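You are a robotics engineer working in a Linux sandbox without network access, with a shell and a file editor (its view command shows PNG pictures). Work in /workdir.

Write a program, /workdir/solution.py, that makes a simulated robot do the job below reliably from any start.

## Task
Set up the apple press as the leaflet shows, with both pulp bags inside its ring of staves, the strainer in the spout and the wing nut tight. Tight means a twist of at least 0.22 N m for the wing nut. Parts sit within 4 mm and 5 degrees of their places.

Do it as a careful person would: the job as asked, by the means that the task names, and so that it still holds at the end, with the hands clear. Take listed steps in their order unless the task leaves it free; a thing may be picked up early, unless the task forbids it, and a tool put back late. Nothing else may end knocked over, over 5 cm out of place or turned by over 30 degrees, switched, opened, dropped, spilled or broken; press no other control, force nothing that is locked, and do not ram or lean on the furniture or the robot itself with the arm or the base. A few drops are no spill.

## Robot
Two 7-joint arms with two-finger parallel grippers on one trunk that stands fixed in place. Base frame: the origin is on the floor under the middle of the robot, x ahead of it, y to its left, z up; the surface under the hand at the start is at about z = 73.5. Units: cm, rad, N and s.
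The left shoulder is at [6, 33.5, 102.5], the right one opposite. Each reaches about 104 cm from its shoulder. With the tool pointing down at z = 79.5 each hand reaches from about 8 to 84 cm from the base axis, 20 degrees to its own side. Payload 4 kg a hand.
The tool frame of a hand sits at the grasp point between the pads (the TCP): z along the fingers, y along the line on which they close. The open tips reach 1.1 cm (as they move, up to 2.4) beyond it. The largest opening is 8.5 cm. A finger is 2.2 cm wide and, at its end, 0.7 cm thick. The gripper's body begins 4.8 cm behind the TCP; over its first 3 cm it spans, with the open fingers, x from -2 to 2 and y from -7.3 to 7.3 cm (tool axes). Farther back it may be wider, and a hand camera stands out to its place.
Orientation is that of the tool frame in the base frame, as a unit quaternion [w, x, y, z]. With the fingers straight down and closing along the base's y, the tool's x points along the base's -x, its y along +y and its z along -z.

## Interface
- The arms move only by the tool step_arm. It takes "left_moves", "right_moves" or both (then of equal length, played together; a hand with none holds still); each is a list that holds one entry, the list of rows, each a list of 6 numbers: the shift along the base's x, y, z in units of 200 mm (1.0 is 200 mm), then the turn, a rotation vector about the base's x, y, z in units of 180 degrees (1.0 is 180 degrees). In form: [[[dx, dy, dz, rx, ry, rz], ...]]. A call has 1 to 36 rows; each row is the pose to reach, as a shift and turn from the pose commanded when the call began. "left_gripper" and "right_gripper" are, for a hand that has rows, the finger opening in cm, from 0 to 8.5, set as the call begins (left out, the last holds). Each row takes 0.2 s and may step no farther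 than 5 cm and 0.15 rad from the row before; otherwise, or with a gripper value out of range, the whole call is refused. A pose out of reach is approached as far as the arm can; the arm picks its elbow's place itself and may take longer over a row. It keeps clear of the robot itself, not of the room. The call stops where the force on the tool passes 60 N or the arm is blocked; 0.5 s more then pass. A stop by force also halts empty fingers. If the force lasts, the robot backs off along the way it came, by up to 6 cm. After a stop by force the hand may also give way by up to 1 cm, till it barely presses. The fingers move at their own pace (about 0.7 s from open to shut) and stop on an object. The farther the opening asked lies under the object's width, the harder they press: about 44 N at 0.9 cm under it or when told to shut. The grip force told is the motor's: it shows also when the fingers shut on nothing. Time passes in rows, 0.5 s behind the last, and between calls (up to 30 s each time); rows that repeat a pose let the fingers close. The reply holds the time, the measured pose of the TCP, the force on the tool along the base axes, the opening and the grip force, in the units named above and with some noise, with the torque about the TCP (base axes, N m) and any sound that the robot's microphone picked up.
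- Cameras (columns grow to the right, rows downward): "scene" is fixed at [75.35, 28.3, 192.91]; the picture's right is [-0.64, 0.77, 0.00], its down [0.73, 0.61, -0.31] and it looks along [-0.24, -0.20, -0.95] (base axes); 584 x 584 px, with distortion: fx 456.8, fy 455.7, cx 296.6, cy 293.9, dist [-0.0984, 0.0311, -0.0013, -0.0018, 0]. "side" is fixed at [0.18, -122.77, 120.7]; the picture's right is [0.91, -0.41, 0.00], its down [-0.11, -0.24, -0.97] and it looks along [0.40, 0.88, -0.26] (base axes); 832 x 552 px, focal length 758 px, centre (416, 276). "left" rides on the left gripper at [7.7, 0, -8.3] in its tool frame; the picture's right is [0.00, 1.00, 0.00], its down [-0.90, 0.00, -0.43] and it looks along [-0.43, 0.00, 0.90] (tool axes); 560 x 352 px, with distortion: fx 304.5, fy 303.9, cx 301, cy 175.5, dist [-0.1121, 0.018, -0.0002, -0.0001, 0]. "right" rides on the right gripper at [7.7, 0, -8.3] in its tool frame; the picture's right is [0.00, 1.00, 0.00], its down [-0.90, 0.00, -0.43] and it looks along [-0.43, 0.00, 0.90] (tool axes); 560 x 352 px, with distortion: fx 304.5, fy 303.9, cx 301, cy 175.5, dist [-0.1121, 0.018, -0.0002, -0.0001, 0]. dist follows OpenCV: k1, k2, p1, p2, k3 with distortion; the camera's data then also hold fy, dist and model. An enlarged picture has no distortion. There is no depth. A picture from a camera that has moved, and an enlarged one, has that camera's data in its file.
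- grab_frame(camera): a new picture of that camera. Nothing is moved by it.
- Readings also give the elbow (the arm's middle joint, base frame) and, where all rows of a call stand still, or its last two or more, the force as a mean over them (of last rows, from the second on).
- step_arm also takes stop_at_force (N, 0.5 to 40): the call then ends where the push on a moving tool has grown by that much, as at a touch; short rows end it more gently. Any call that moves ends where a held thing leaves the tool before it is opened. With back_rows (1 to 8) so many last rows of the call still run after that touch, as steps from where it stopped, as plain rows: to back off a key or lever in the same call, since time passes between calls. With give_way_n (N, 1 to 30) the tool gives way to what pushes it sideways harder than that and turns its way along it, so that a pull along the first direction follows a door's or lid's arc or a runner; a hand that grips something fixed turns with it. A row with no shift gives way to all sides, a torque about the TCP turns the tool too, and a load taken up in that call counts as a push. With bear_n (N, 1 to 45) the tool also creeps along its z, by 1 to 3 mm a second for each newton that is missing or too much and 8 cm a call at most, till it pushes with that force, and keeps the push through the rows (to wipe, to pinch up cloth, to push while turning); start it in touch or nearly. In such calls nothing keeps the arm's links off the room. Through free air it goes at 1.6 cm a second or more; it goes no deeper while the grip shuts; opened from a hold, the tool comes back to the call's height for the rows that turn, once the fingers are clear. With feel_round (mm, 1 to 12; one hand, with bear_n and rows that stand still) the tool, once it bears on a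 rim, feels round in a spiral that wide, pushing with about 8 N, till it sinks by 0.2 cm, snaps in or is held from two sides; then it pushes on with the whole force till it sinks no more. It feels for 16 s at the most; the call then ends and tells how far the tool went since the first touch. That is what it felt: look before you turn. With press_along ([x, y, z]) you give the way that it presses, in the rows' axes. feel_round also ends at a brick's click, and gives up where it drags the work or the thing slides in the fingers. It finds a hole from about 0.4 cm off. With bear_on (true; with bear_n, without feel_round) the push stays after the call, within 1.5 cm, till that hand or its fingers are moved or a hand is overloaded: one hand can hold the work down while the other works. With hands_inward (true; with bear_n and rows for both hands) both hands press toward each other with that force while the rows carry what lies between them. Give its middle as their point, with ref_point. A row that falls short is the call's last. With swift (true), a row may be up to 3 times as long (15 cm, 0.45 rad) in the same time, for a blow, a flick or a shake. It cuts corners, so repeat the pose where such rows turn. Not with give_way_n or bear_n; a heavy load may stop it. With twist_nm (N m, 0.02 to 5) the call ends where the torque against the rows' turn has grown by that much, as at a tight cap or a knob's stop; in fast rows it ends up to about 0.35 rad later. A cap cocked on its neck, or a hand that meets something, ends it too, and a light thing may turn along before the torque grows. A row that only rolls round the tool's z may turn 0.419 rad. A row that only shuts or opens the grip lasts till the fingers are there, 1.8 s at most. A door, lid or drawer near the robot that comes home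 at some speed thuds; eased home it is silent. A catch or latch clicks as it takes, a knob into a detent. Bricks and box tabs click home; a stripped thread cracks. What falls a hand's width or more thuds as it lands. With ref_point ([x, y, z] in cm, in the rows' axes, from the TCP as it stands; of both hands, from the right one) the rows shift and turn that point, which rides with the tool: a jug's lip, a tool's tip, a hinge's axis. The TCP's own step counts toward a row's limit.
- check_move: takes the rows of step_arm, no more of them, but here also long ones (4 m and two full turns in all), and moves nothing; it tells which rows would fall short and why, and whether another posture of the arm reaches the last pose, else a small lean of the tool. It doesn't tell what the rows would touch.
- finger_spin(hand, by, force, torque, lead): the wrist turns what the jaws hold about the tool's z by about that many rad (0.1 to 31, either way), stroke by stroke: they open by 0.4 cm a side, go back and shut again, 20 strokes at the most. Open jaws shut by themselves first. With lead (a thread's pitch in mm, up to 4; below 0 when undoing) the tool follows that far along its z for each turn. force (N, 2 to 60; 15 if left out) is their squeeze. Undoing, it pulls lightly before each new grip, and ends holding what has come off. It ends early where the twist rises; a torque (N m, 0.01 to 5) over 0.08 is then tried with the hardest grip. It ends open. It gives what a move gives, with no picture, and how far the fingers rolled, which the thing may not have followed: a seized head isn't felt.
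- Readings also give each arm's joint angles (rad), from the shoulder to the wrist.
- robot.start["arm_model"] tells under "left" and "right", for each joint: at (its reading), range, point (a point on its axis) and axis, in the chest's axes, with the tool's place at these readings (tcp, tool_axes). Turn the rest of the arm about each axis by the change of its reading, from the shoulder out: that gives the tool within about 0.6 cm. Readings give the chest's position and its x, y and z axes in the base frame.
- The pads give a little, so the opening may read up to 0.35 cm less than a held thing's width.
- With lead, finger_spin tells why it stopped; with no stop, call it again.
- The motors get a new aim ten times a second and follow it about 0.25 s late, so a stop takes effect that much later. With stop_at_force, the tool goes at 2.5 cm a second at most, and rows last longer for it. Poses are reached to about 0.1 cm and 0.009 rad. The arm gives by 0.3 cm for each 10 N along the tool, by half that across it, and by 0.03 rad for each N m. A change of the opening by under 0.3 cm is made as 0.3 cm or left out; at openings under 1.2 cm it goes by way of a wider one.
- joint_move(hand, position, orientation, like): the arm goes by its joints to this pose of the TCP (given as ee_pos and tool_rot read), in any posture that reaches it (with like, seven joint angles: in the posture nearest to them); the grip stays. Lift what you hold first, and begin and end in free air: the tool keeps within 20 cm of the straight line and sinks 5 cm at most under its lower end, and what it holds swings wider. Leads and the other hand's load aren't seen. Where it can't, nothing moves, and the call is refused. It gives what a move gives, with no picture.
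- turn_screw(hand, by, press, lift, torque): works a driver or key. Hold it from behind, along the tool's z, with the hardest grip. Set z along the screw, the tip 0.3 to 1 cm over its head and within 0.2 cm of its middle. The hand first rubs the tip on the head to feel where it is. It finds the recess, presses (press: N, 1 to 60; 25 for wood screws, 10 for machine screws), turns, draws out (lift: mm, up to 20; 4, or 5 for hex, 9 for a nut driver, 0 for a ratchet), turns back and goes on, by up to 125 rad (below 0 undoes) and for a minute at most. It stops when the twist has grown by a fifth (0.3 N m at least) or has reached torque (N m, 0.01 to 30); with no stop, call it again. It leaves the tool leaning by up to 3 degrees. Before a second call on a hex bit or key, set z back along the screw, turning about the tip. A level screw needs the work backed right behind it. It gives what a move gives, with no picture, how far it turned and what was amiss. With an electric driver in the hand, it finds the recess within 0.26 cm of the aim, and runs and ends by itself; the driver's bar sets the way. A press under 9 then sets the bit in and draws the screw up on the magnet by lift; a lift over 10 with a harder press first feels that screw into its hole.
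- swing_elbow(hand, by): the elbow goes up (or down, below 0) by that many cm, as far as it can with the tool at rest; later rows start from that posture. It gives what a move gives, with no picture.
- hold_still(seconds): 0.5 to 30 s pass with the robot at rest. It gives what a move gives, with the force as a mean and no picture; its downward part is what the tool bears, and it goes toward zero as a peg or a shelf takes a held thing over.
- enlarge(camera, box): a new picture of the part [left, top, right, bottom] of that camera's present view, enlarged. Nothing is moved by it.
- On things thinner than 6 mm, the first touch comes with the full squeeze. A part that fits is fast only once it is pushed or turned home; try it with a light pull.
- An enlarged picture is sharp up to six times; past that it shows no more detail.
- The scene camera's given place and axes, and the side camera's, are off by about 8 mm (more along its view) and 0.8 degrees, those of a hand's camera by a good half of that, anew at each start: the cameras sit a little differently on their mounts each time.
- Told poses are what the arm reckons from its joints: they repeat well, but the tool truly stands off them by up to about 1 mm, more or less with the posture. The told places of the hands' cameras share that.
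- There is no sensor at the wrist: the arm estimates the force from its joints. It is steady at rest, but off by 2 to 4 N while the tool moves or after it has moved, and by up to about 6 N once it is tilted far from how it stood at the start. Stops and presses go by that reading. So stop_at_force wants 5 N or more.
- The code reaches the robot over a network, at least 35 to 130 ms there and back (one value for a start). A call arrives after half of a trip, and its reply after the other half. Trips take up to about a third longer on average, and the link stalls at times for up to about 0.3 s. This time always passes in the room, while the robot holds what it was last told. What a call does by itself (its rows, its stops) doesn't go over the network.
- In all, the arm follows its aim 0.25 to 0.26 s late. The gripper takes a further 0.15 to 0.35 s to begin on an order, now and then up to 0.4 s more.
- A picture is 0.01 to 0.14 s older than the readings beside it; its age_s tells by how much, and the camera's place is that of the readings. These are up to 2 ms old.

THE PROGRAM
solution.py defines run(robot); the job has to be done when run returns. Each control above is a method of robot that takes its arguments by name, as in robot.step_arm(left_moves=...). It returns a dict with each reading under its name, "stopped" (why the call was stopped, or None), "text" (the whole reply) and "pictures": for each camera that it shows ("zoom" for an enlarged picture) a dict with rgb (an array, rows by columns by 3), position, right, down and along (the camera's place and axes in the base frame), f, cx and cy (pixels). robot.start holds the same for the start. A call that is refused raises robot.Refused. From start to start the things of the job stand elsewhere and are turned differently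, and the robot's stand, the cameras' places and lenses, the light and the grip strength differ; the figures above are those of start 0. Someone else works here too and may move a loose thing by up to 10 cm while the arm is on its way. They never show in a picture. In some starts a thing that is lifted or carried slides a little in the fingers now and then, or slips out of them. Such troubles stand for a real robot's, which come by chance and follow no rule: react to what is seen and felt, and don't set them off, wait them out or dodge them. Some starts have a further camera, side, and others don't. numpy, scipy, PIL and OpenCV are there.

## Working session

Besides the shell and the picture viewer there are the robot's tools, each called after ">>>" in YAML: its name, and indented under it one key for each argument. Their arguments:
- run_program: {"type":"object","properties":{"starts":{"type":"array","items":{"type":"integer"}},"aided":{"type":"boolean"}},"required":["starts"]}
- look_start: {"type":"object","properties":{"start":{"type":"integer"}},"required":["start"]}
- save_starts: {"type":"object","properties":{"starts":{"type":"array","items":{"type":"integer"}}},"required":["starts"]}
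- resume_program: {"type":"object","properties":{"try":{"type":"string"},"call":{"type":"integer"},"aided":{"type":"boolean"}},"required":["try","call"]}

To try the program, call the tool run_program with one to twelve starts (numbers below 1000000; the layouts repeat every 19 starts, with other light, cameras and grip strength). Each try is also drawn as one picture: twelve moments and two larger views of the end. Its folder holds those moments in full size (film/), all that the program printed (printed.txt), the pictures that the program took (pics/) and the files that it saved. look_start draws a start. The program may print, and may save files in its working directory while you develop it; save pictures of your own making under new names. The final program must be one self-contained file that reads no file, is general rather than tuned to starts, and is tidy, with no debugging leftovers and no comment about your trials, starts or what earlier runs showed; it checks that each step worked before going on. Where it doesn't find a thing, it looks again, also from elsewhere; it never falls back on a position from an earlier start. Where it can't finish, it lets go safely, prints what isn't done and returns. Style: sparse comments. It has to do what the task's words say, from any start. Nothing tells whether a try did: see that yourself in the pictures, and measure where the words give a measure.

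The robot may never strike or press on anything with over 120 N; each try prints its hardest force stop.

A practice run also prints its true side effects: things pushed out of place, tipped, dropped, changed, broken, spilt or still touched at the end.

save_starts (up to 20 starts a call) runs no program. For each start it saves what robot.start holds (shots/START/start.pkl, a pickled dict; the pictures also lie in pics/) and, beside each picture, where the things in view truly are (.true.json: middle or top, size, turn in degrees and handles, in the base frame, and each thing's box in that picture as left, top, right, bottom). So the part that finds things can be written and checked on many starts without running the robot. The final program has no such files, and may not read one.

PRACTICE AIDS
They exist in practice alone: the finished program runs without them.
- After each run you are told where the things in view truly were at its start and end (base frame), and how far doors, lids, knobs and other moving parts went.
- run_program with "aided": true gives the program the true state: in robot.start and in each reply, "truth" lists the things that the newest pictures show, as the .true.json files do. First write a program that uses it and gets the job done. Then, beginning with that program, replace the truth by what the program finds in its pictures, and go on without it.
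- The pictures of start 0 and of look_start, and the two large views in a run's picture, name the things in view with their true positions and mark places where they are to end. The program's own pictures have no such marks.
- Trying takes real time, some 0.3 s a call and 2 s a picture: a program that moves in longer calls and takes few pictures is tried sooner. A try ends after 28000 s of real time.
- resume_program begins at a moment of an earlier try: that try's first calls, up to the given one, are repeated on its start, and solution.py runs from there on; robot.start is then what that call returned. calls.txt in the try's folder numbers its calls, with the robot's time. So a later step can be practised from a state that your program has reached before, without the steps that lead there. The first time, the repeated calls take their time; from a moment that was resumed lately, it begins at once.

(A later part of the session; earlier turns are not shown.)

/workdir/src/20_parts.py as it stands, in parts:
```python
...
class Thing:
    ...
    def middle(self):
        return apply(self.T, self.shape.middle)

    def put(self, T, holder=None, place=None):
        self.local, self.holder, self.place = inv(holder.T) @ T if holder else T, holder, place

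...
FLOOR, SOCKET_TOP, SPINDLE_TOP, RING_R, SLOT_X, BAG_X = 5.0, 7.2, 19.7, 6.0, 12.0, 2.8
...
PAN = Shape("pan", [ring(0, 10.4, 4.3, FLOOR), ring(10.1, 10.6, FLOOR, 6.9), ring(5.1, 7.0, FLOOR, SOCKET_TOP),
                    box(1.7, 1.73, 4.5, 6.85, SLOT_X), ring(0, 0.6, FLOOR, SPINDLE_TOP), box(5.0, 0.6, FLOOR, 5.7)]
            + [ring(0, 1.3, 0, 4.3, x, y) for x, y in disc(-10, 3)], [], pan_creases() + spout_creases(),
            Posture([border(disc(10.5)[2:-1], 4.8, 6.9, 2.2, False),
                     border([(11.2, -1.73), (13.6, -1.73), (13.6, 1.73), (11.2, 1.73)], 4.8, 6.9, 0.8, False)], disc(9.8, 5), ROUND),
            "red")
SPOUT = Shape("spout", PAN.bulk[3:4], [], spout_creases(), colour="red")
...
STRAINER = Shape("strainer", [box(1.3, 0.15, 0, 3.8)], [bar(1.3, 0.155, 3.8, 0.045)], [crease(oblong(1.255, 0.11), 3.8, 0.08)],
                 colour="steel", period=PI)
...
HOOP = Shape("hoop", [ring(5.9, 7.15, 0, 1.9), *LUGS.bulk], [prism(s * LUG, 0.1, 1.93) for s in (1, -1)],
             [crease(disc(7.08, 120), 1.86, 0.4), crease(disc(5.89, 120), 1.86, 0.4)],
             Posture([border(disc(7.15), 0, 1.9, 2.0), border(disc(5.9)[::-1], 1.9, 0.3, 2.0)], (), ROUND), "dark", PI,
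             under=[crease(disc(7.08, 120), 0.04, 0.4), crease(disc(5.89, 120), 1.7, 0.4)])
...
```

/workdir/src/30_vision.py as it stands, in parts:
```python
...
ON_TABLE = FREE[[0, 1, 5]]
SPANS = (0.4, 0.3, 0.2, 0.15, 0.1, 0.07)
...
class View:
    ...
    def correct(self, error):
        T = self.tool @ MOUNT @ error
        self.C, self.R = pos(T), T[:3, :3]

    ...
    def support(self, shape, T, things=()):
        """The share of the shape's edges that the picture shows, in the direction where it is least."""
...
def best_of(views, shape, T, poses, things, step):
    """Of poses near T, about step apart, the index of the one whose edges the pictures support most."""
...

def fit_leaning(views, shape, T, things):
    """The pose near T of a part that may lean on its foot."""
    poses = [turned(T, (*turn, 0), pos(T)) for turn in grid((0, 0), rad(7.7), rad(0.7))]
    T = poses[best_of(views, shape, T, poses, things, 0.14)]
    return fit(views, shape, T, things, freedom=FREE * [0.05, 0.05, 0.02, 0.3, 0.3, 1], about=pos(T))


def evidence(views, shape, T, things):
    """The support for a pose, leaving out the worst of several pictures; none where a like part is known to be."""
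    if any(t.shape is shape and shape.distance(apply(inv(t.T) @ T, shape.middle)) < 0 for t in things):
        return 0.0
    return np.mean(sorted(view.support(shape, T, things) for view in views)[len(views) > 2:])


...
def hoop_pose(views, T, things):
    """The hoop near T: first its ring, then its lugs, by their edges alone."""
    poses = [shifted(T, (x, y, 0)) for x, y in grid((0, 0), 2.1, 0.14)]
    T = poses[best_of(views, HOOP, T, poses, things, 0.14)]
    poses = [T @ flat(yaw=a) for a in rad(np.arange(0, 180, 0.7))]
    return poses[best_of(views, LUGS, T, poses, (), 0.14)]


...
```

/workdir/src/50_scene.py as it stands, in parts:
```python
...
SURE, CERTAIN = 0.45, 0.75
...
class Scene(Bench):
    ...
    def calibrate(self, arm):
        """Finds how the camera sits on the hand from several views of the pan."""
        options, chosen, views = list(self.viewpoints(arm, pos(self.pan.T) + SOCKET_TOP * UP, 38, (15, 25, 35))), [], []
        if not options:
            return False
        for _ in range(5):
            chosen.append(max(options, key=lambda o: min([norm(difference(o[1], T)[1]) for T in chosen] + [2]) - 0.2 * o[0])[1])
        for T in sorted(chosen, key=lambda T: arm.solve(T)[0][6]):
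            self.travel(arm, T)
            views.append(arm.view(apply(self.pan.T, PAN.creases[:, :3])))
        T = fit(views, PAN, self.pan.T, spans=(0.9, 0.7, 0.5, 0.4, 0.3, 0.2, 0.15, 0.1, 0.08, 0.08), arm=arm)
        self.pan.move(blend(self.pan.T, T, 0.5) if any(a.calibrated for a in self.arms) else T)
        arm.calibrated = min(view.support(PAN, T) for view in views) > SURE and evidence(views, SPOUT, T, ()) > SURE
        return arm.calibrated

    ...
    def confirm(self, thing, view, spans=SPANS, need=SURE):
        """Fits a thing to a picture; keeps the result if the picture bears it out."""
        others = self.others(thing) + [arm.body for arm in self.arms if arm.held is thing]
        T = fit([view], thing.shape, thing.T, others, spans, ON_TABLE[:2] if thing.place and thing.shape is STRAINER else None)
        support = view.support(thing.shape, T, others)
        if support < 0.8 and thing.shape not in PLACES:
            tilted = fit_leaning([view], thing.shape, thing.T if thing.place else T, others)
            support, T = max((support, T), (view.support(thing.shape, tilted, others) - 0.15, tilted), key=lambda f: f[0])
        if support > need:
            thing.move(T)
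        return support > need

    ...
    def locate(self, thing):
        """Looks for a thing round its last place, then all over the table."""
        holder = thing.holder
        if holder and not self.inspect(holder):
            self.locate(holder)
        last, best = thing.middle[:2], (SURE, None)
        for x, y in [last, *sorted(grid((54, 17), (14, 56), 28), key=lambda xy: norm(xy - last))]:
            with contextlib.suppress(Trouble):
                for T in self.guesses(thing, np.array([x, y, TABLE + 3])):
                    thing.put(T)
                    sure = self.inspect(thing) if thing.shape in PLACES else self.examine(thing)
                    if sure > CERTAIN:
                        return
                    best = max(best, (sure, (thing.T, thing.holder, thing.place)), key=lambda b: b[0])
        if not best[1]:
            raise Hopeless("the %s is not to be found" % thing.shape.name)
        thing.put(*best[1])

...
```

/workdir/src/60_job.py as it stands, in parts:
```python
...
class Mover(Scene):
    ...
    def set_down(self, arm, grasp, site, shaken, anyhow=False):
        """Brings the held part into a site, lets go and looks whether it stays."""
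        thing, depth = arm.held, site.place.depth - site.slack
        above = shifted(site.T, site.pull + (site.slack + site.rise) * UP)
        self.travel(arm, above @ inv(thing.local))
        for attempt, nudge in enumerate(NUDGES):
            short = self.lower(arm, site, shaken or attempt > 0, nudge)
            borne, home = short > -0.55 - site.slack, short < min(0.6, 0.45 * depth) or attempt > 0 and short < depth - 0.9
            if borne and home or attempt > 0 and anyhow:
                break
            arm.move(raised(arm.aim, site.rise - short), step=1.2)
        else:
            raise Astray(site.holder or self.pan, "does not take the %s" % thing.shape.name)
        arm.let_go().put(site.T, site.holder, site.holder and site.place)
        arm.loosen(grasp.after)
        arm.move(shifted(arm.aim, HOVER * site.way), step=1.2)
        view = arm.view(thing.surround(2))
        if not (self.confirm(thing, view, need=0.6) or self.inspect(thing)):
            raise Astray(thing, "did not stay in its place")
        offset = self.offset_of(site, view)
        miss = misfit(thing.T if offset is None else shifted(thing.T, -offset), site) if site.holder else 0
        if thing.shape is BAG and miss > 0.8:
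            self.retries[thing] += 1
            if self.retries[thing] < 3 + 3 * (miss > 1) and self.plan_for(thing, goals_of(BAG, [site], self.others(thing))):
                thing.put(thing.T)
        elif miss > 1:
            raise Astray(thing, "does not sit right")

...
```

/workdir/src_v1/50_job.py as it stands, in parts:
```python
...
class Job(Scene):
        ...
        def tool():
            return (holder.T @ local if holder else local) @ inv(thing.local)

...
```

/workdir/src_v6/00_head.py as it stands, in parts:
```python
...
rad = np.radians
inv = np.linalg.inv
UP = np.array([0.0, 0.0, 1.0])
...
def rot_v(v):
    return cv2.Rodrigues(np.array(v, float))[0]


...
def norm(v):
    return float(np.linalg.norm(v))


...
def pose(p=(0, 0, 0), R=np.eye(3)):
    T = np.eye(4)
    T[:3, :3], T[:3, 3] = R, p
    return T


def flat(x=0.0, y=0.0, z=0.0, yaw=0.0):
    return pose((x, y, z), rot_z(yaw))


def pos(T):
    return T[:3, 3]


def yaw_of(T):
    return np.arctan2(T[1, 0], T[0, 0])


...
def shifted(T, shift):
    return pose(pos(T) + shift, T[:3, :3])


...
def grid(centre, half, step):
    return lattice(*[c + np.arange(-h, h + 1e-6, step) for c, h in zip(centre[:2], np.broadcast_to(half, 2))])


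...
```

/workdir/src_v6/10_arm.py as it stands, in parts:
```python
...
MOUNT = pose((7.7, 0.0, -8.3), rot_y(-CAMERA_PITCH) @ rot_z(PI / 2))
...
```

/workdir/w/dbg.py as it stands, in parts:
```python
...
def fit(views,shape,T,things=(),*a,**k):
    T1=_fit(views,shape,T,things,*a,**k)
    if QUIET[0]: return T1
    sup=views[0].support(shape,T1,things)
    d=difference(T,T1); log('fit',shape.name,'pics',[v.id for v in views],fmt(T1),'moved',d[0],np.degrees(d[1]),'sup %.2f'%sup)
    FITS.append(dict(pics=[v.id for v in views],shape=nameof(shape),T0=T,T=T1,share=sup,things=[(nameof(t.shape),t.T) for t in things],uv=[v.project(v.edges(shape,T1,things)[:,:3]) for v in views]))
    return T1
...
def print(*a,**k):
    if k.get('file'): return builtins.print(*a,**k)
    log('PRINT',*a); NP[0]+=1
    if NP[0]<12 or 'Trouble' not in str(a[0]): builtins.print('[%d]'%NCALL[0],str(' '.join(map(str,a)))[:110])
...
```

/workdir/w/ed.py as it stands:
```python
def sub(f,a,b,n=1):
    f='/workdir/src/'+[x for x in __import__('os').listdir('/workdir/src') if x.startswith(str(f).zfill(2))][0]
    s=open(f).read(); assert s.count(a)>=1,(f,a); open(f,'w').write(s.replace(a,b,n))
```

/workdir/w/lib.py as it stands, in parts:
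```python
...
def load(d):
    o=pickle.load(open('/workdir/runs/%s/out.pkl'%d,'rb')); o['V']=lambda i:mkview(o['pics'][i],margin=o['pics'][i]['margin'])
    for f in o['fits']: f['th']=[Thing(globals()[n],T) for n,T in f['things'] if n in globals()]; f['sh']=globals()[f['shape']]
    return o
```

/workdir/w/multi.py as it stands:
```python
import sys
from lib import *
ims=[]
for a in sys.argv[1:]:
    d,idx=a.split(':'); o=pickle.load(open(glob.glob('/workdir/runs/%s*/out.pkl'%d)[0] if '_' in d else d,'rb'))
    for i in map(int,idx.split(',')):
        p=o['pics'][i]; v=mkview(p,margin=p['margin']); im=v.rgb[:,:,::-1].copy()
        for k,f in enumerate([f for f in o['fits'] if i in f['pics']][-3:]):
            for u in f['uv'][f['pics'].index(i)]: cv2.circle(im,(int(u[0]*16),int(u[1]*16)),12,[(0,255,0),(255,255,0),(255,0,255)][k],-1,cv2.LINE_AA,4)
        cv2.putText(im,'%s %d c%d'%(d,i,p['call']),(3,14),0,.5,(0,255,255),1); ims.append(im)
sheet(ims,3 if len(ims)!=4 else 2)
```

```bash
cd /workdir/w; echo 115; grep -E "search|fit" ../runs/036_start115/log.txt | cut -c1-200; echo 110; awk -F'[][]' '$2>=66' ../runs/036_start110/log.txt | grep -E "PLAN|HOLD|LOW|fit|LOC|PRINT|free" | cut -c1-170 | uniq | head -50; python multi.py 036_start115:9,11,13 036_start110:29,30,31
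```

```text
115
[20] search pan [0, 1] [('0.59', '(58.00 7.71 73.50 y-178.5 t0.0)')]
[30] fit pan pics [9, 10, 11, 12, 13] (57.48 7.53 73.50 y-162.7 t0.0) moved [-0.52 -0.19  0.  ] [ 0.    0.   15.83] sup 0.60
[50] search pan [14, 15] [('0.60', '(57.95 7.54 73.50 y179.7 t0.0)')]
[61] fit pan pics [23, 24, 25, 26, 27] (57.50 7.55 73.50 y-167.4 t0.0) moved [-0.45  0.01  0.  ] [ 0.   0.  12.9] sup 0.55
[81] search pan [28, 29] [('0.70', '(57.73 7.34 73.50 y-179.3 t0.0)')]
[92] fit pan pics [37, 38, 39, 40, 41] (57.31 7.83 73.50 y179.5 t0.0) moved [-0.42  0.49  0.  ] [ 0.    0.   -1.23] sup 0.54
110
[70] fit strainer pics [28] (43.40 38.71 73.90 y100.8 t0.0) moved [ 0.01 -0.07  0.  ] [0. 0. 0.] sup 0.95
[79] fit strainer pics [29, 30] (52.45 17.87 84.57 y83.7 t0.7) moved [-0.05  0.01  0.04] [0.09 0.81 0.04] sup 0.96
[79] fit strainer pics [29, 30] (52.45 17.87 84.57 y83.7 t0.7) moved [-0.05  0.01  0.04] [0.09 0.81 0.03] sup 0.96
[79] HOLD strainer pic 30 0.89 (dz0.04 x0.00 p-0.8 y0.0)
[79] fit pan pics [30] (64.26 16.48 73.50 y173.5 t0.0) moved [-0.13 -0.01  0.  ] [ 0.    0.   -0.22] sup 0.94
[81] LOWERED strainer short 0.04 offset [-0.12  0.03  0.  ]
[84] fit strainer pics [31] (52.65 17.80 78.50 y83.7 t0.0) moved [ 0.18 -0.01  0.  ] [0. 0. 0.] sup 0.69
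[84] fit strainer pics [31] (52.46 17.81 78.50 y93.1 t0.7) moved [ 0. -0. -0.] [0.32 2.05 9.41] sup 0.86
[84] fit pan pics [31] (64.25 16.52 73.50 y173.6 t0.0) moved [-0.14  0.02  0.  ] [ 0.    0.   -0.13] sup 0.98
[84] PRINT Trouble: the strainer does not sit right
[84] LOCATE strainer (52.46 17.81 78.50 y93.1 t0.7)
[88] fit pan pics [32] (64.33 16.57 73.50 y173.5 t0.0) moved [-0.06  0.07  0.  ] [ 0.    0.   -0.22] sup 0.94
[96] fit strainer pics [33, 34, 35, 36] (43.39 38.78 73.90 y104.6 t13.4) moved [-0. -0. -0.] [ 5.69 -0.92  3.28] sup 0.00
[96] free strainer [33, 34, 35, 36] 0.25 [57.98 24.09 80.46] tilt 64
[96] free strainer [33, 34, 35, 36] 0.19 [57.71 23.71 80.42] tilt 66
[96] free strainer [33, 34, 35, 36] 0.03 [56.63 22.47 75.4 ] tilt 0
[96] free strainer [33, 34, 35, 36] 0.03 [56.56 22.22 75.4 ] tilt 0
[96] free strainer [33, 34, 35, 36] 0.30 [60.66 25.81 80.47] tilt 65
[96] free strainer [33, 34, 35, 36] 0.03 [63.75 26.49 74.8 ] tilt 90
[96] free strainer [33, 34, 35, 36] 0.52 [34.38 30.42 73.65] tilt 90
[96] free strainer [33, 34, 35, 36] 0.43 [34.36 26.23 73.65] tilt 90
[104] free strainer [37, 38, 39, 40] 0.25 [34.19 30.2  73.65] tilt 90
[104] free strainer [37, 38, 39, 40] 0.28 [34.2  30.36 73.51] tilt 88
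[104] free strainer [37, 38, 39, 40] 0.45 [33.63 30.27 73.65] tilt 90
[104] free strainer [37, 38, 39, 40] 0.32 [34.27 29.81 74.1 ] tilt 77
[104] free strainer [37, 38, 39, 40] 0.33 [33.68 29.26 74.14] tilt 94
[112] free strainer [41, 42, 43, 44] 0.37 [34.2  26.63 73.65] tilt 90
[112] free strainer [41, 42, 43, 44] 0.37 [34.2  26.8  73.65] tilt 90
[112] free strainer [41, 42, 43, 44] 0.44 [33.63 29.8  73.65] tilt 90
[112] free strainer [41, 42, 43, 44] 0.37 [34.2  26.8  73.65] tilt 90
[120] free strainer [45, 46, 47, 48] 0.25 [60.79 26.02 80.12] tilt 61
[120] free strainer [45, 46, 47, 48] 0.23 [60.94 26.15 80.  ] tilt 111
[120] free strainer [45, 46, 47, 48] 0.05 [64.63 26.33 75.4 ] tilt 0
[120] free strainer [45, 46, 47, 48] 0.80 [63.46 21.49 81.04] tilt 102
[120] free strainer [45, 46, 47, 48] 0.07 [63.78 26.5  74.8 ] tilt 90
[120] LOCATED strainer (63.18 23.32 80.64 y8.5 t77.8) [63.46 21.49 81.04] table
[120] PRINT Stopped: there is no way to bring the strainer to its place
[121] PRINT ['1 x strainer not in place', '2 x pulp bag not in place', '12 x stave not in place', '1 x hoop not in place', '1 x plate not in place', '1 x block not in pla
```

View /workdir/w/a.png

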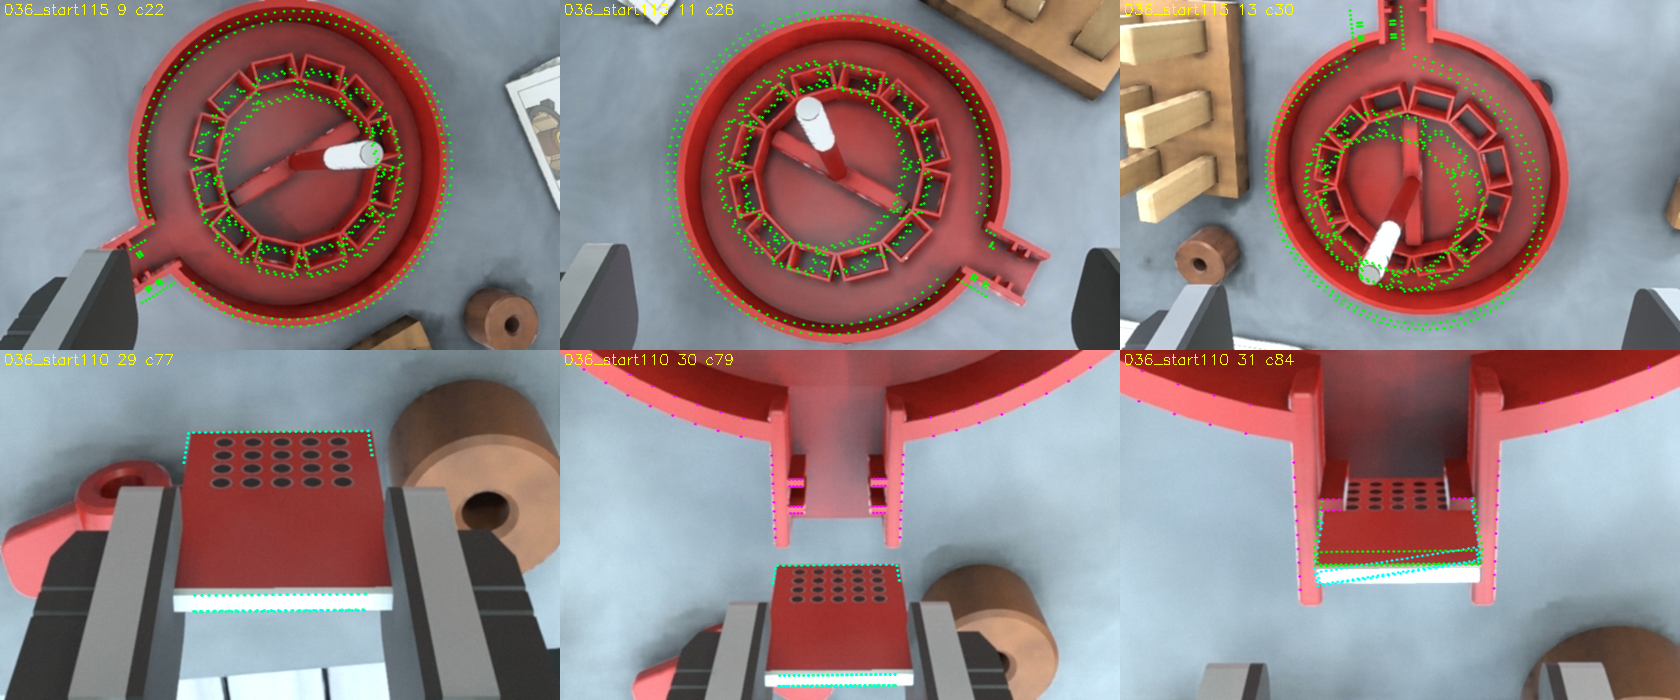

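```bash
cd /workdir/w; awk -F'[][]' '$2>=84 && $2<=143' ../runs/036_start114/log.txt | grep -vE "free|search|MARK" | awk -F'[][]' '$2<=92 || $2>=106' | sed -e 's/ M \[[^]]*\] q \[[^]]*\]//' | cut -c1-200; grep LOCATED ../runs/036_start114/log.txt | cut -c1-150; grep -i "thud" ../runs/036_start114/log.txt | cut -c1-40
```

```text
[84] fit strainer pics [31] (43.90 2.20 78.50 y-90.1 t0.0) moved [0.17 0.04 0.  ] [0. 0. 0.] sup 0.95
[84] fit pan pics [31] (55.79 2.17 73.50 y179.9 t0.0) moved [0.06 0.04 0.  ] [ 0.    0.   -0.04] sup 0.88
[84] PLAN pulp bag right cost 1.6 w 3.9 g 29 table (35.37 10.55 79.82 y63.9 t20.0) pull [0. 0.] -> pan (52.94 -0.71 84.82 y179.9 t20.0) slack 0
[85]   step r 2 {'right_gripper': 5.6} t214 [43.85  2.18 88.44] g 5.67 F [-2.3 -0.2  1.4]  
[86]   join r   t221 [35.37 10.56 87.32] g 5.63 F [-1.7 -1.2  1.1]  
[87]   step r 3  t222 [35.33 10.49 84.78] g 5.63 F [-1.9 -0.5  1.9]  
[88] fit pulp bag pics [32] (34.26 8.15 73.50 y153.8 t0.0) moved [0.11 0.09 0.  ] [ 0.   0.  -0.1] sup 0.96
[89]   step r 4 {'stop_at_force': 9} t225 [35.52 10.64 79.79] g 5.63 F [-1.8 -1.   0.8]  
[90]   step r 2 {'right_gripper': 2.4} t226 [35.53 10.64 79.8 ] g 3.95 F [-1.7 -1.1  0.9]  
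[91]   step r 6  t228 [35.43 10.66 84.89] g 2.34 F [-1.1 -1.3  0.3] stopped in row 6 (right hand): the held thing left the tool; the commanded pose is now the measured one ['stopped in row 6 (right ha
[91] PRINT Trouble: the pulp bag slipped out of the fingers
[91] LOCATE pulp bag (34.21 8.15 78.59 y154.0 t0.0)
[92]   step r 2 {'right_gripper': 8.5} t230 [35.42 10.68 84.88] g 8.47 F [-1.3 -1.   0. ]  
[107]   join r   t278 [26.06 18.31 95.89] g 8.47 F [-1.3 -0.8  0.9]  
[108] LOCATED pulp bag (32.79 11.19 75.50 y60.0 t90.0) [30.39 13.   75.5 ] table
[108] PLAN pulp bag left cost 2.4 w 3.9 g 29 table (34.40 51.12 79.82 y-74.0 t20.0) pull [0. 0.] -> pan (52.94 -0.71 84.82 y179.9 t20.0) slack 0
[109]   join r   t290 [ 48.55 -23.51 105.  ] g 8.47 F [-0.9 -0.3  2.4]  
[110]   join r   t294 [ 30.03 -54.02 109.99] g 8.47 F [0.2 1.2 1.4]  
[111]   step l 2 {'left_gripper': 5.6} t296 [ 29.97  54.02 110.03] g 5.63 F [ 0.2 -1.2 -0.8]  
[112]   join l   t300 [34.37 51.08 87.32] g 5.63 F [-0.6  0.7 -1.7]  
[113]   step l 3  t301 [34.37 51.08 84.78] g 5.63 F [-0.2 -0.1 -1.6]  
[114] fit pulp bag pics [41] (33.60 53.94 73.50 y16.0 t0.0) moved [-0.04  0.15  0.  ] [0.   0.   0.03] sup 0.76
[114] fit pulp bag pics [41] (33.60 53.94 73.50 y16.1 t0.3) moved [0. 0. 0.] [-1.66 -0.21  0.03] sup 0.84
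[115]   step l 4 {'stop_at_force': 9} t304 [34.35 51.25 79.8 ] g 5.63 F [-0.9  0.2 -2. ]  
[116]   step l 2 {'left_gripper': 2.4} t305 [34.32 51.25 79.81] g 4.03 F [-1.4  0.1 -1.6]  
[117]   step l 6  t307 [34.34 51.25 84.86] g 4.03 F [-0.2  0.2 -4.3]  
[118]   step l 17  t311 [ 34.35  51.27 104.82] g 4.03 F [ 0.3  0.  -4. ]  
[119]   join l   t316 [ 52.87  -0.74 103.31] g 4.03 F [ 0.  -0.5 -2. ]  
[120]   step l 3  t317 [ 52.9   -0.71 100.75] g 4.03 F [ 0.6  0.3 -2.9]  
[121]   step l 3  t318 [ 52.91  -0.66 103.8 ] g 4.03 F [ 0.1  0.1 -3.5]  
[123]   step l 3  t319 [ 52.98  -0.69 100.83] g 4.03 F [ 1.4  0.  -1.8]  
[124] fit pulp bag pics [42, 43] (55.39 -0.71 94.56 y-90.4 t3.8) moved [-0.37 -0.01  0.05] [ 0.01  3.68 -0.25] sup 0.84
[124] fit pulp bag pics [42, 43] (55.39 -0.71 94.56 y-90.4 t3.7) moved [-0.37 -0.01  0.04] [ 0.01  3.65 -0.23] sup 0.82
[124] fit pulp bag pics [42, 43] (55.64 -0.66 94.46 y-88.8 t2.1) moved [-0.12  0.05 -0.06] [-0.02  2.    1.36] sup 0.79
[124] fit pulp bag pics [42, 43] (55.45 -0.78 94.48 y-92.1 t3.1) moved [-0.31 -0.07 -0.04] [ 0.04  3.01 -1.96] sup 0.63
[124] HOLD pulp bag pic 43 0.83 (dz0.18 x-0.05 p3.7 y-0.2)
[124] fit pan pics [43] (55.71 2.08 73.50 y180.0 t0.0) moved [-0.02 -0.06  0.  ] [0.   0.   0.04] sup 0.87
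[125]   step l 9 {'stop_at_force': 9} t326 [52.9  -0.73 87.36] g 4.03 F [-0.2 -0.7 -2.4]  
[126]   step l 30 {'stop_at_force': 13} t332 [52.91 -0.8  84.87] g 4.03 F [-1.  -0.2 -0.6] stopped in row 29 (left hand): the force on the tool changed by as much as was asked; the commanded pose now 
[126] LOWERED pulp bag short 0.26 offset [-0.02 -0.06  0.  ]
[127]   step l 2 {'left_gripper': 4.43} t334 [52.9  -0.8  84.87] g 4.44 F [-0.2 -0.7 -0.6]  
[128]   step l 6  t335 [52.91 -0.73 89.85] g 4.44 F [ 0.1 -0.7 -2.3]  
[129] fit pulp bag pics [44] (55.81 -0.86 78.50 y-89.3 t0.0) moved [ 0.09 -0.15  0.  ] [0.   0.   0.75] sup 0.94
[129] fit pan pics [44] (55.69 2.09 73.50 y179.9 t0.0) moved [-0.04 -0.05  0.  ] [0.   0.   0.02] sup 0.93
[129] PLAN pulp bag right cost 7.3 w 6.0 g 98 table (29.07 11.25 76.79 y52.9 t0.0) pull [0. 0.] -> air (59.20 -17.29 91.50 y180.0 t90.0) slack 0
[130]   step l 9  t346 [52.84 -0.73 99.87] g 4.44 F [-0.1 -1.  -1.7]  
[131]   join l   t350 [ 51.33  35.79 104.15] g 4.44 F [ 0.7 -1.5 -1.4]  
[132]   join l   t354 [ 30.04  53.97 110.01] g 4.44 F [ 0.6 -0.5 -1.2]  
[133]   step r 2 {'right_gripper': 7.4} t355 [ 30.01 -54.01 110.  ] g 7.49 F [-0.6 -0.4  0.9]  
[134]   join r   t360 [ 48.27 -23.02  98.29] g 7.49 F [-1.5 -1.5  0.2]  
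[135]   join r   t364 [29.04 11.24 84.27] g 7.49 F [-0.5 -0.2  0.5]  
[136]   step r 3  t365 [29.08 11.19 81.79] g 7.49 F [-2.3 -0.9  0.3]  
[137] fit pulp bag pics [45] (27.96 14.71 75.50 y60.9 t90.0) moved [-0.04 -0.1   0.  ] [ 0.   -0.    0.97] sup 0.93
[138]   step r 4 {'stop_at_force': 9} t368 [29.06 11.14 76.73] g 7.49 F [-1.2 -1.1  2.2]  
[139]   step r 2 {'right_gripper': 4.5} t369 [29.05 11.15 76.76] g 5.98 F [-1.3 -0.4  2.6]  
[140]   step r 6  t371 [29.08 11.13 81.81] g 5.98 F [-1.4  0.4 -1.3]  
[141]   step r 13  t374 [29.07 11.16 94.06] g 4.48 F [-0.9  0.5 -0.2] stopped in row 10 (right hand): the held thing left the tool; the commanded pose is now the measured one ['heard: thud', 'stopped 
[141] PRINT Trouble: the pulp bag slipped out of the fingers
[141] LOCATE pulp bag (27.98 14.74 92.80 y0.3 t89.8)
[142]   step r 2 {'right_gripper': 8.5} t375 [29.05 11.16 94.01] g 8.47 F [-1.2 -0.2  0.3]  ['heard: thud, thud']
[143]   join r   t378 [ 29.84   9.59 103.71] g 8.47 F [ 0.1 -0.3  0.1]  
[108] LOCATED pulp bag (32.79 11.19 75.50 y60.0 t90.0) [30.39 13.   75.5 ] table
[464] LOCATED pulp bag (53.45 29.69 77.64 y-168.8 t85.8) [56.42 30.04 77.86] table
[141]   step r 13  t374 [29.07 11.16 94.
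[142]   step r 2 {'right_gripper': 8.5} 
```

View /workdir/runs/036_start114/film.png

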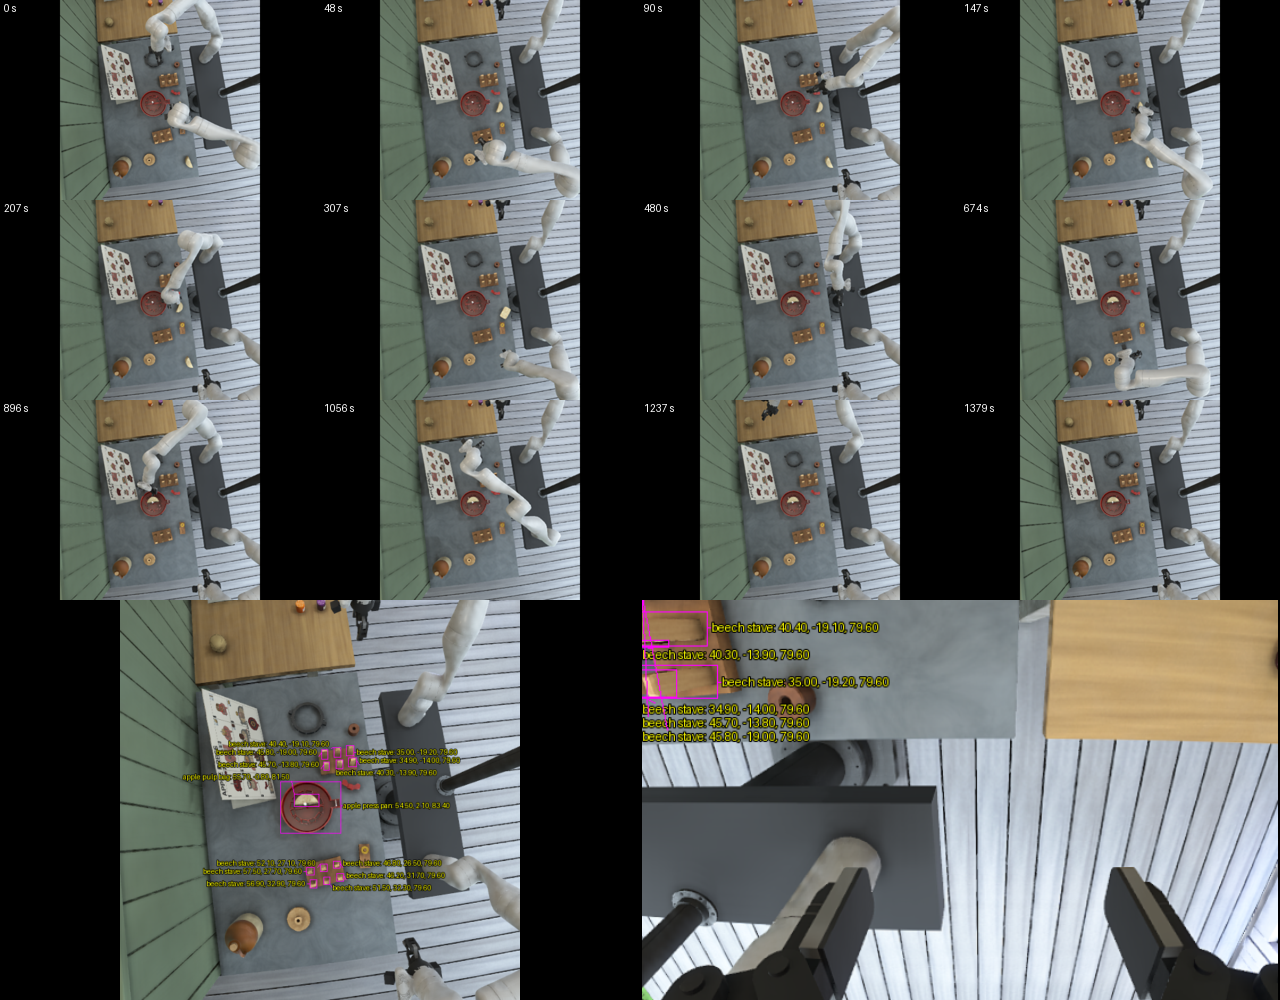

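```bash
cd /workdir/w; cat > /tmp/e.py <<'E'
from ed import sub
sub(30,'''def fit_leaning(''','''def best_shift(views, shape, T, things, half, step):
    poses = [shifted(T, (x, y, 0)) for x, y in grid((0, 0), half, step)]
    return poses[best_of(views, shape, T, poses, things, step)]


def rough_calibration(views, T):
    """The pan's pose and the camera's error that roughly explain where each picture shows the pan."""
    poses = [shifted(T, (x, y, 0)) @ flat(yaw=a) for x, y in grid((0, 0), 3.0, 0.2) for a in rad([-6, -3, 0, 3, 6])]
    seen = [poses[best_of([view], PAN, T, poses, (), 0.25)] for view in views]
    rows = [np.r_[m[:2], -np.cross(pos(T) + SOCKET_TOP * UP - view.C, m) @ view.R[:, :2], m @ pos(P - T)]
            for view, P in zip(views, seen) for m in view.R.T[:2]]
    x, y, *turn = np.linalg.lstsq(np.array(rows)[:, :4], np.array(rows)[:, 4], rcond=None)[0]
    return shifted(T, (x, y, 0)) @ flat(yaw=np.median([yaw_of(inv(T) @ P) for P in seen])), pose(R=rot_v((*turn, 0)))


def fit_leaning(''')
sub(30,'''    poses = [shifted(T, (x, y, 0)) for x, y in grid((0, 0), 2.1, 0.14)]
    T = poses[best_of(views, HOOP, T, poses, things, 0.14)]
''','''    T = best_shift(views, HOOP, T, things, 2.1, 0.14)
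''')
sub(50,'''        T = fit(views, PAN, self.pan.T, spans=(0.9, 0.7, 0.5, 0.4, 0.3, 0.2, 0.15, 0.1, 0.08, 0.08), arm=arm)
''','''        T, arm.cam_error = rough_calibration(views, self.pan.T)
        for view in views:
            view.correct(arm.cam_error)
        T = fit(views, PAN, T, spans=(0.5, 0.4, 0.3, 0.3, 0.2, 0.2, 0.15, 0.1, 0.08, 0.08), arm=arm)
''')
sub(50,'''        T = fit([view], thing.shape, thing.T, others, spans, ON_TABLE[:2] if thing.place and thing.shape is STRAINER else None)
''','''        if thing.place and thing.shape is STRAINER:
            T = fit([view], STRAINER, best_shift([view], STRAINER, thing.T, others, 0.6, 0.05), others, SPANS[3:], ON_TABLE[:2])
        else:
            T = fit([view], thing.shape, thing.T, others, spans)
''')
sub(50,'''        last, best = thing.middle[:2], (SURE, None)
''','''        thing.put(thing.T)
        last, best = thing.middle[:2], (SURE, None)
''')
E
PYTHONPATH=.:$PYTHONPATH python /tmp/e.py
cat > s30.py <<'E'
from lib import *
import sys
class A: pass
rng=np.random.default_rng(int(sys.argv[1]))
ds=sorted(glob.glob('../runs/03[456]_*'))[int(sys.argv[1])::2]
for d in ds:
    o=load(d[8:]); out=[]
    for f in [f for f in o['fits'] if f['shape']=='PAN' and len(f['pics'])==5][:2]:
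        res=[]
        for k in range(3):
            a=A(); E0=np.eye(4) if k==0 else pose(rng.normal(size=3)*.3,rot_v(rng.normal(size=3)*.008))
            T0=f['T0'] if k==0 else shifted(f['T0'],np.r_[rng.normal(size=2)*.5,0])@flat(yaw=rng.normal()*.03)
            vs=[o['V'](i) for i in f['pics']]
            for v in vs: v.tool=v.tool@MOUNT@E0@inv(MOUNT); v.correct(np.eye(4))
            T,a.cam_error=rough_calibration(vs,T0); R=T
            for v in vs: v.correct(a.cam_error)
            T=fit(vs,PAN,T,spans=(0.5, 0.4, 0.3, 0.3, 0.2, 0.2, 0.15, 0.1, 0.08, 0.08),arm=a)
            res.append('%.2f/%.2f d%.2f'%(min(v.support(PAN,T) for v in vs),evidence(vs,SPOUT,T,()),norm(pos(T-f['T']))))
            if k==0: res.append('(r%.2f e%.1f)'%(norm(pos(T-R)),norm(pos(a.cam_error))))
        out.append(' '.join(res))
    print(d[-3:],' | '.join(out),flush=True)
E
export OMP_NUM_THREADS=1 OPENBLAS_NUM_THREADS=1; time (python s30.py 0 > /tmp/a0.txt 2>&1 & python s30.py 1 > /tmp/a1.txt 2>&1; wait); cat /tmp/a0.txt /tmp/a1.txt | sed 's/0\.//g'
```

```text
t90 96/96 d00 (r05 e3) 96/96 d00 96/96 d00 | 94/91 d00 (r07 e4) 94/91 d00 94/91 d00
t92 96/97 d00 (r06 e1) 96/97 d00 96/97 d00 | 92/87 d00 (r02 e2) 92/87 d00 92/87 d00
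t94 94/95 d00 (r05 e4) 94/95 d00 94/95 d00 | 92/93 d00 (r03 e5) 92/93 d00 92/93 d00
t96 95/91 d00 (r03 e8) 95/91 d00 95/91 d00 | 92/92 d00 (r06 e6) 92/92 d00 92/92 d00
t98 82/01 d00 (r02 e2) 82/01 d00 82/01 d00 | 92/94 d00 (r04 e2) 92/94 d00 92/94 d00
100 95/95 d00 (r03 e6) 95/95 d00 95/95 d00 | 93/88 d00 (r03 e2) 93/88 d00 93/88 d00
102 95/95 d00 (r05 e1.0) 95/95 d00 95/95 d00 | 93/96 d00 (r06 e1) 93/96 d00 93/96 d00
104 94/92 d00 (r02 e3) 94/92 d00 94/92 d00 | 93/94 d00 (r06 e2) 93/94 d00 93/94 d00
106 93/88 d00 (r04 e9) 93/88 d00 93/88 d00 | 92/85 d00 (r04 e7) 92/85 d00 92/85 d00
108 94/93 d00 (r03 e6) 94/93 d00 94/93 d00 | 92/89 d00 (r06 e1.1) 92/89 d00 92/89 d00
108 93/96 d00 (r04 e6) 93/96 d00 93/96 d00 | 92/89 d00 (r04 e1.1) 92/89 d00 92/89 d00
111 96/96 d00 (r06 e7) 96/96 d00 96/96 d00 | 92/92 d00 (r07 e9) 92/92 d00 92/92 d00
113 96/94 d00 (r03 e2) 96/94 d00 96/94 d00 | 92/93 d00 (r05 e5) 92/93 d00 92/93 d00
115 95/90 d1.07 (r05 e1.1) 95/89 d1.07 95/90 d1.07 | 95/93 d1.07 (r05 e1.1) 95/93 d1.07 95/93 d1.07
117 94/96 d00 (r01 e6) 94/96 d00 94/96 d00 | 90/91 d00 (r08 e9) 90/91 d00 90/91 d00
t91 93/95 d00 (r06 e5) 93/95 d00 93/95 d00 | 92/91 d00 (r05 e3) 92/91 d00 92/91 d00
t93 93/82 d00 (r05 e2) 93/82 d00 93/82 d00 | 93/90 d00 (r08 e9) 93/90 d00 93/90 d00
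t95 95/95 d00 (r05 e7) 95/95 d00 95/95 d00 | 92/92 d00 (r07 e9) 92/92 d00 92/92 d00
t97 95/95 d00 (r09 e5) 95/95 d00 95/95 d00 | 92/93 d00 (r02 e4) 92/93 d00 92/93 d00
t99 96/96 d00 (r04 e9) 96/96 d00 96/96 d00 | 91/92 d00 (r03 e5) 91/92 d00 91/92 d00
101 94/95 d00 (r06 e3) 94/95 d00 94/95 d00 | 92/90 d00 (r05 e6) 92/90 d00 92/90 d00
103 96/96 d00 (r05 e3) 96/96 d00 96/96 d00 | 92/93 d00 (r10 e8) 92/93 d00 92/93 d00
105 95/96 d00 (r00 e1.2) 95/96 d00 95/96 d00 | 93/90 d00 (r06 e4) 93/90 d00 93/90 d00
107 95/95 d00 (r13 e1.0) 94/94 d00 95/95 d00 | 92/96 d00 (r01 e2) 92/97 d00 92/96 d00
109 96/95 d00 (r01 e2) 96/95 d00 96/95 d00 | 93/86 d00 (r05 e6) 93/86 d00 93/86 d00
110 94/96 d00 (r05 e2) 94/96 d00 94/96 d00 | 90/88 d00 (r03 e4) 90/88 d00 90/88 d00
112 91/88 d00 (r05 e5) 91/88 d00 91/88 d00 | 93/91 d00 (r06 e8) 93/91 d00 93/91 d00
114 95/96 d00 (r06 e2) 94/96 d00 95/96 d00 | 93/92 d00 (r03 e4) 93/92 d00 93/93 d00
116 96/95 d00 (r03 e4) 96/95 d00 96/95 d00 | 92/92 d00 (r07 e1.4) 92/92 d00 63/36 d01
118 95/94 d00 (r03 e2) 95/94 d00 95/94 d00 | 91/91 d00 (r05 e2) 91/91 d00 91/91 d00
real	3m58.813s
user	7m19.005s
sys	0m29.221s
```

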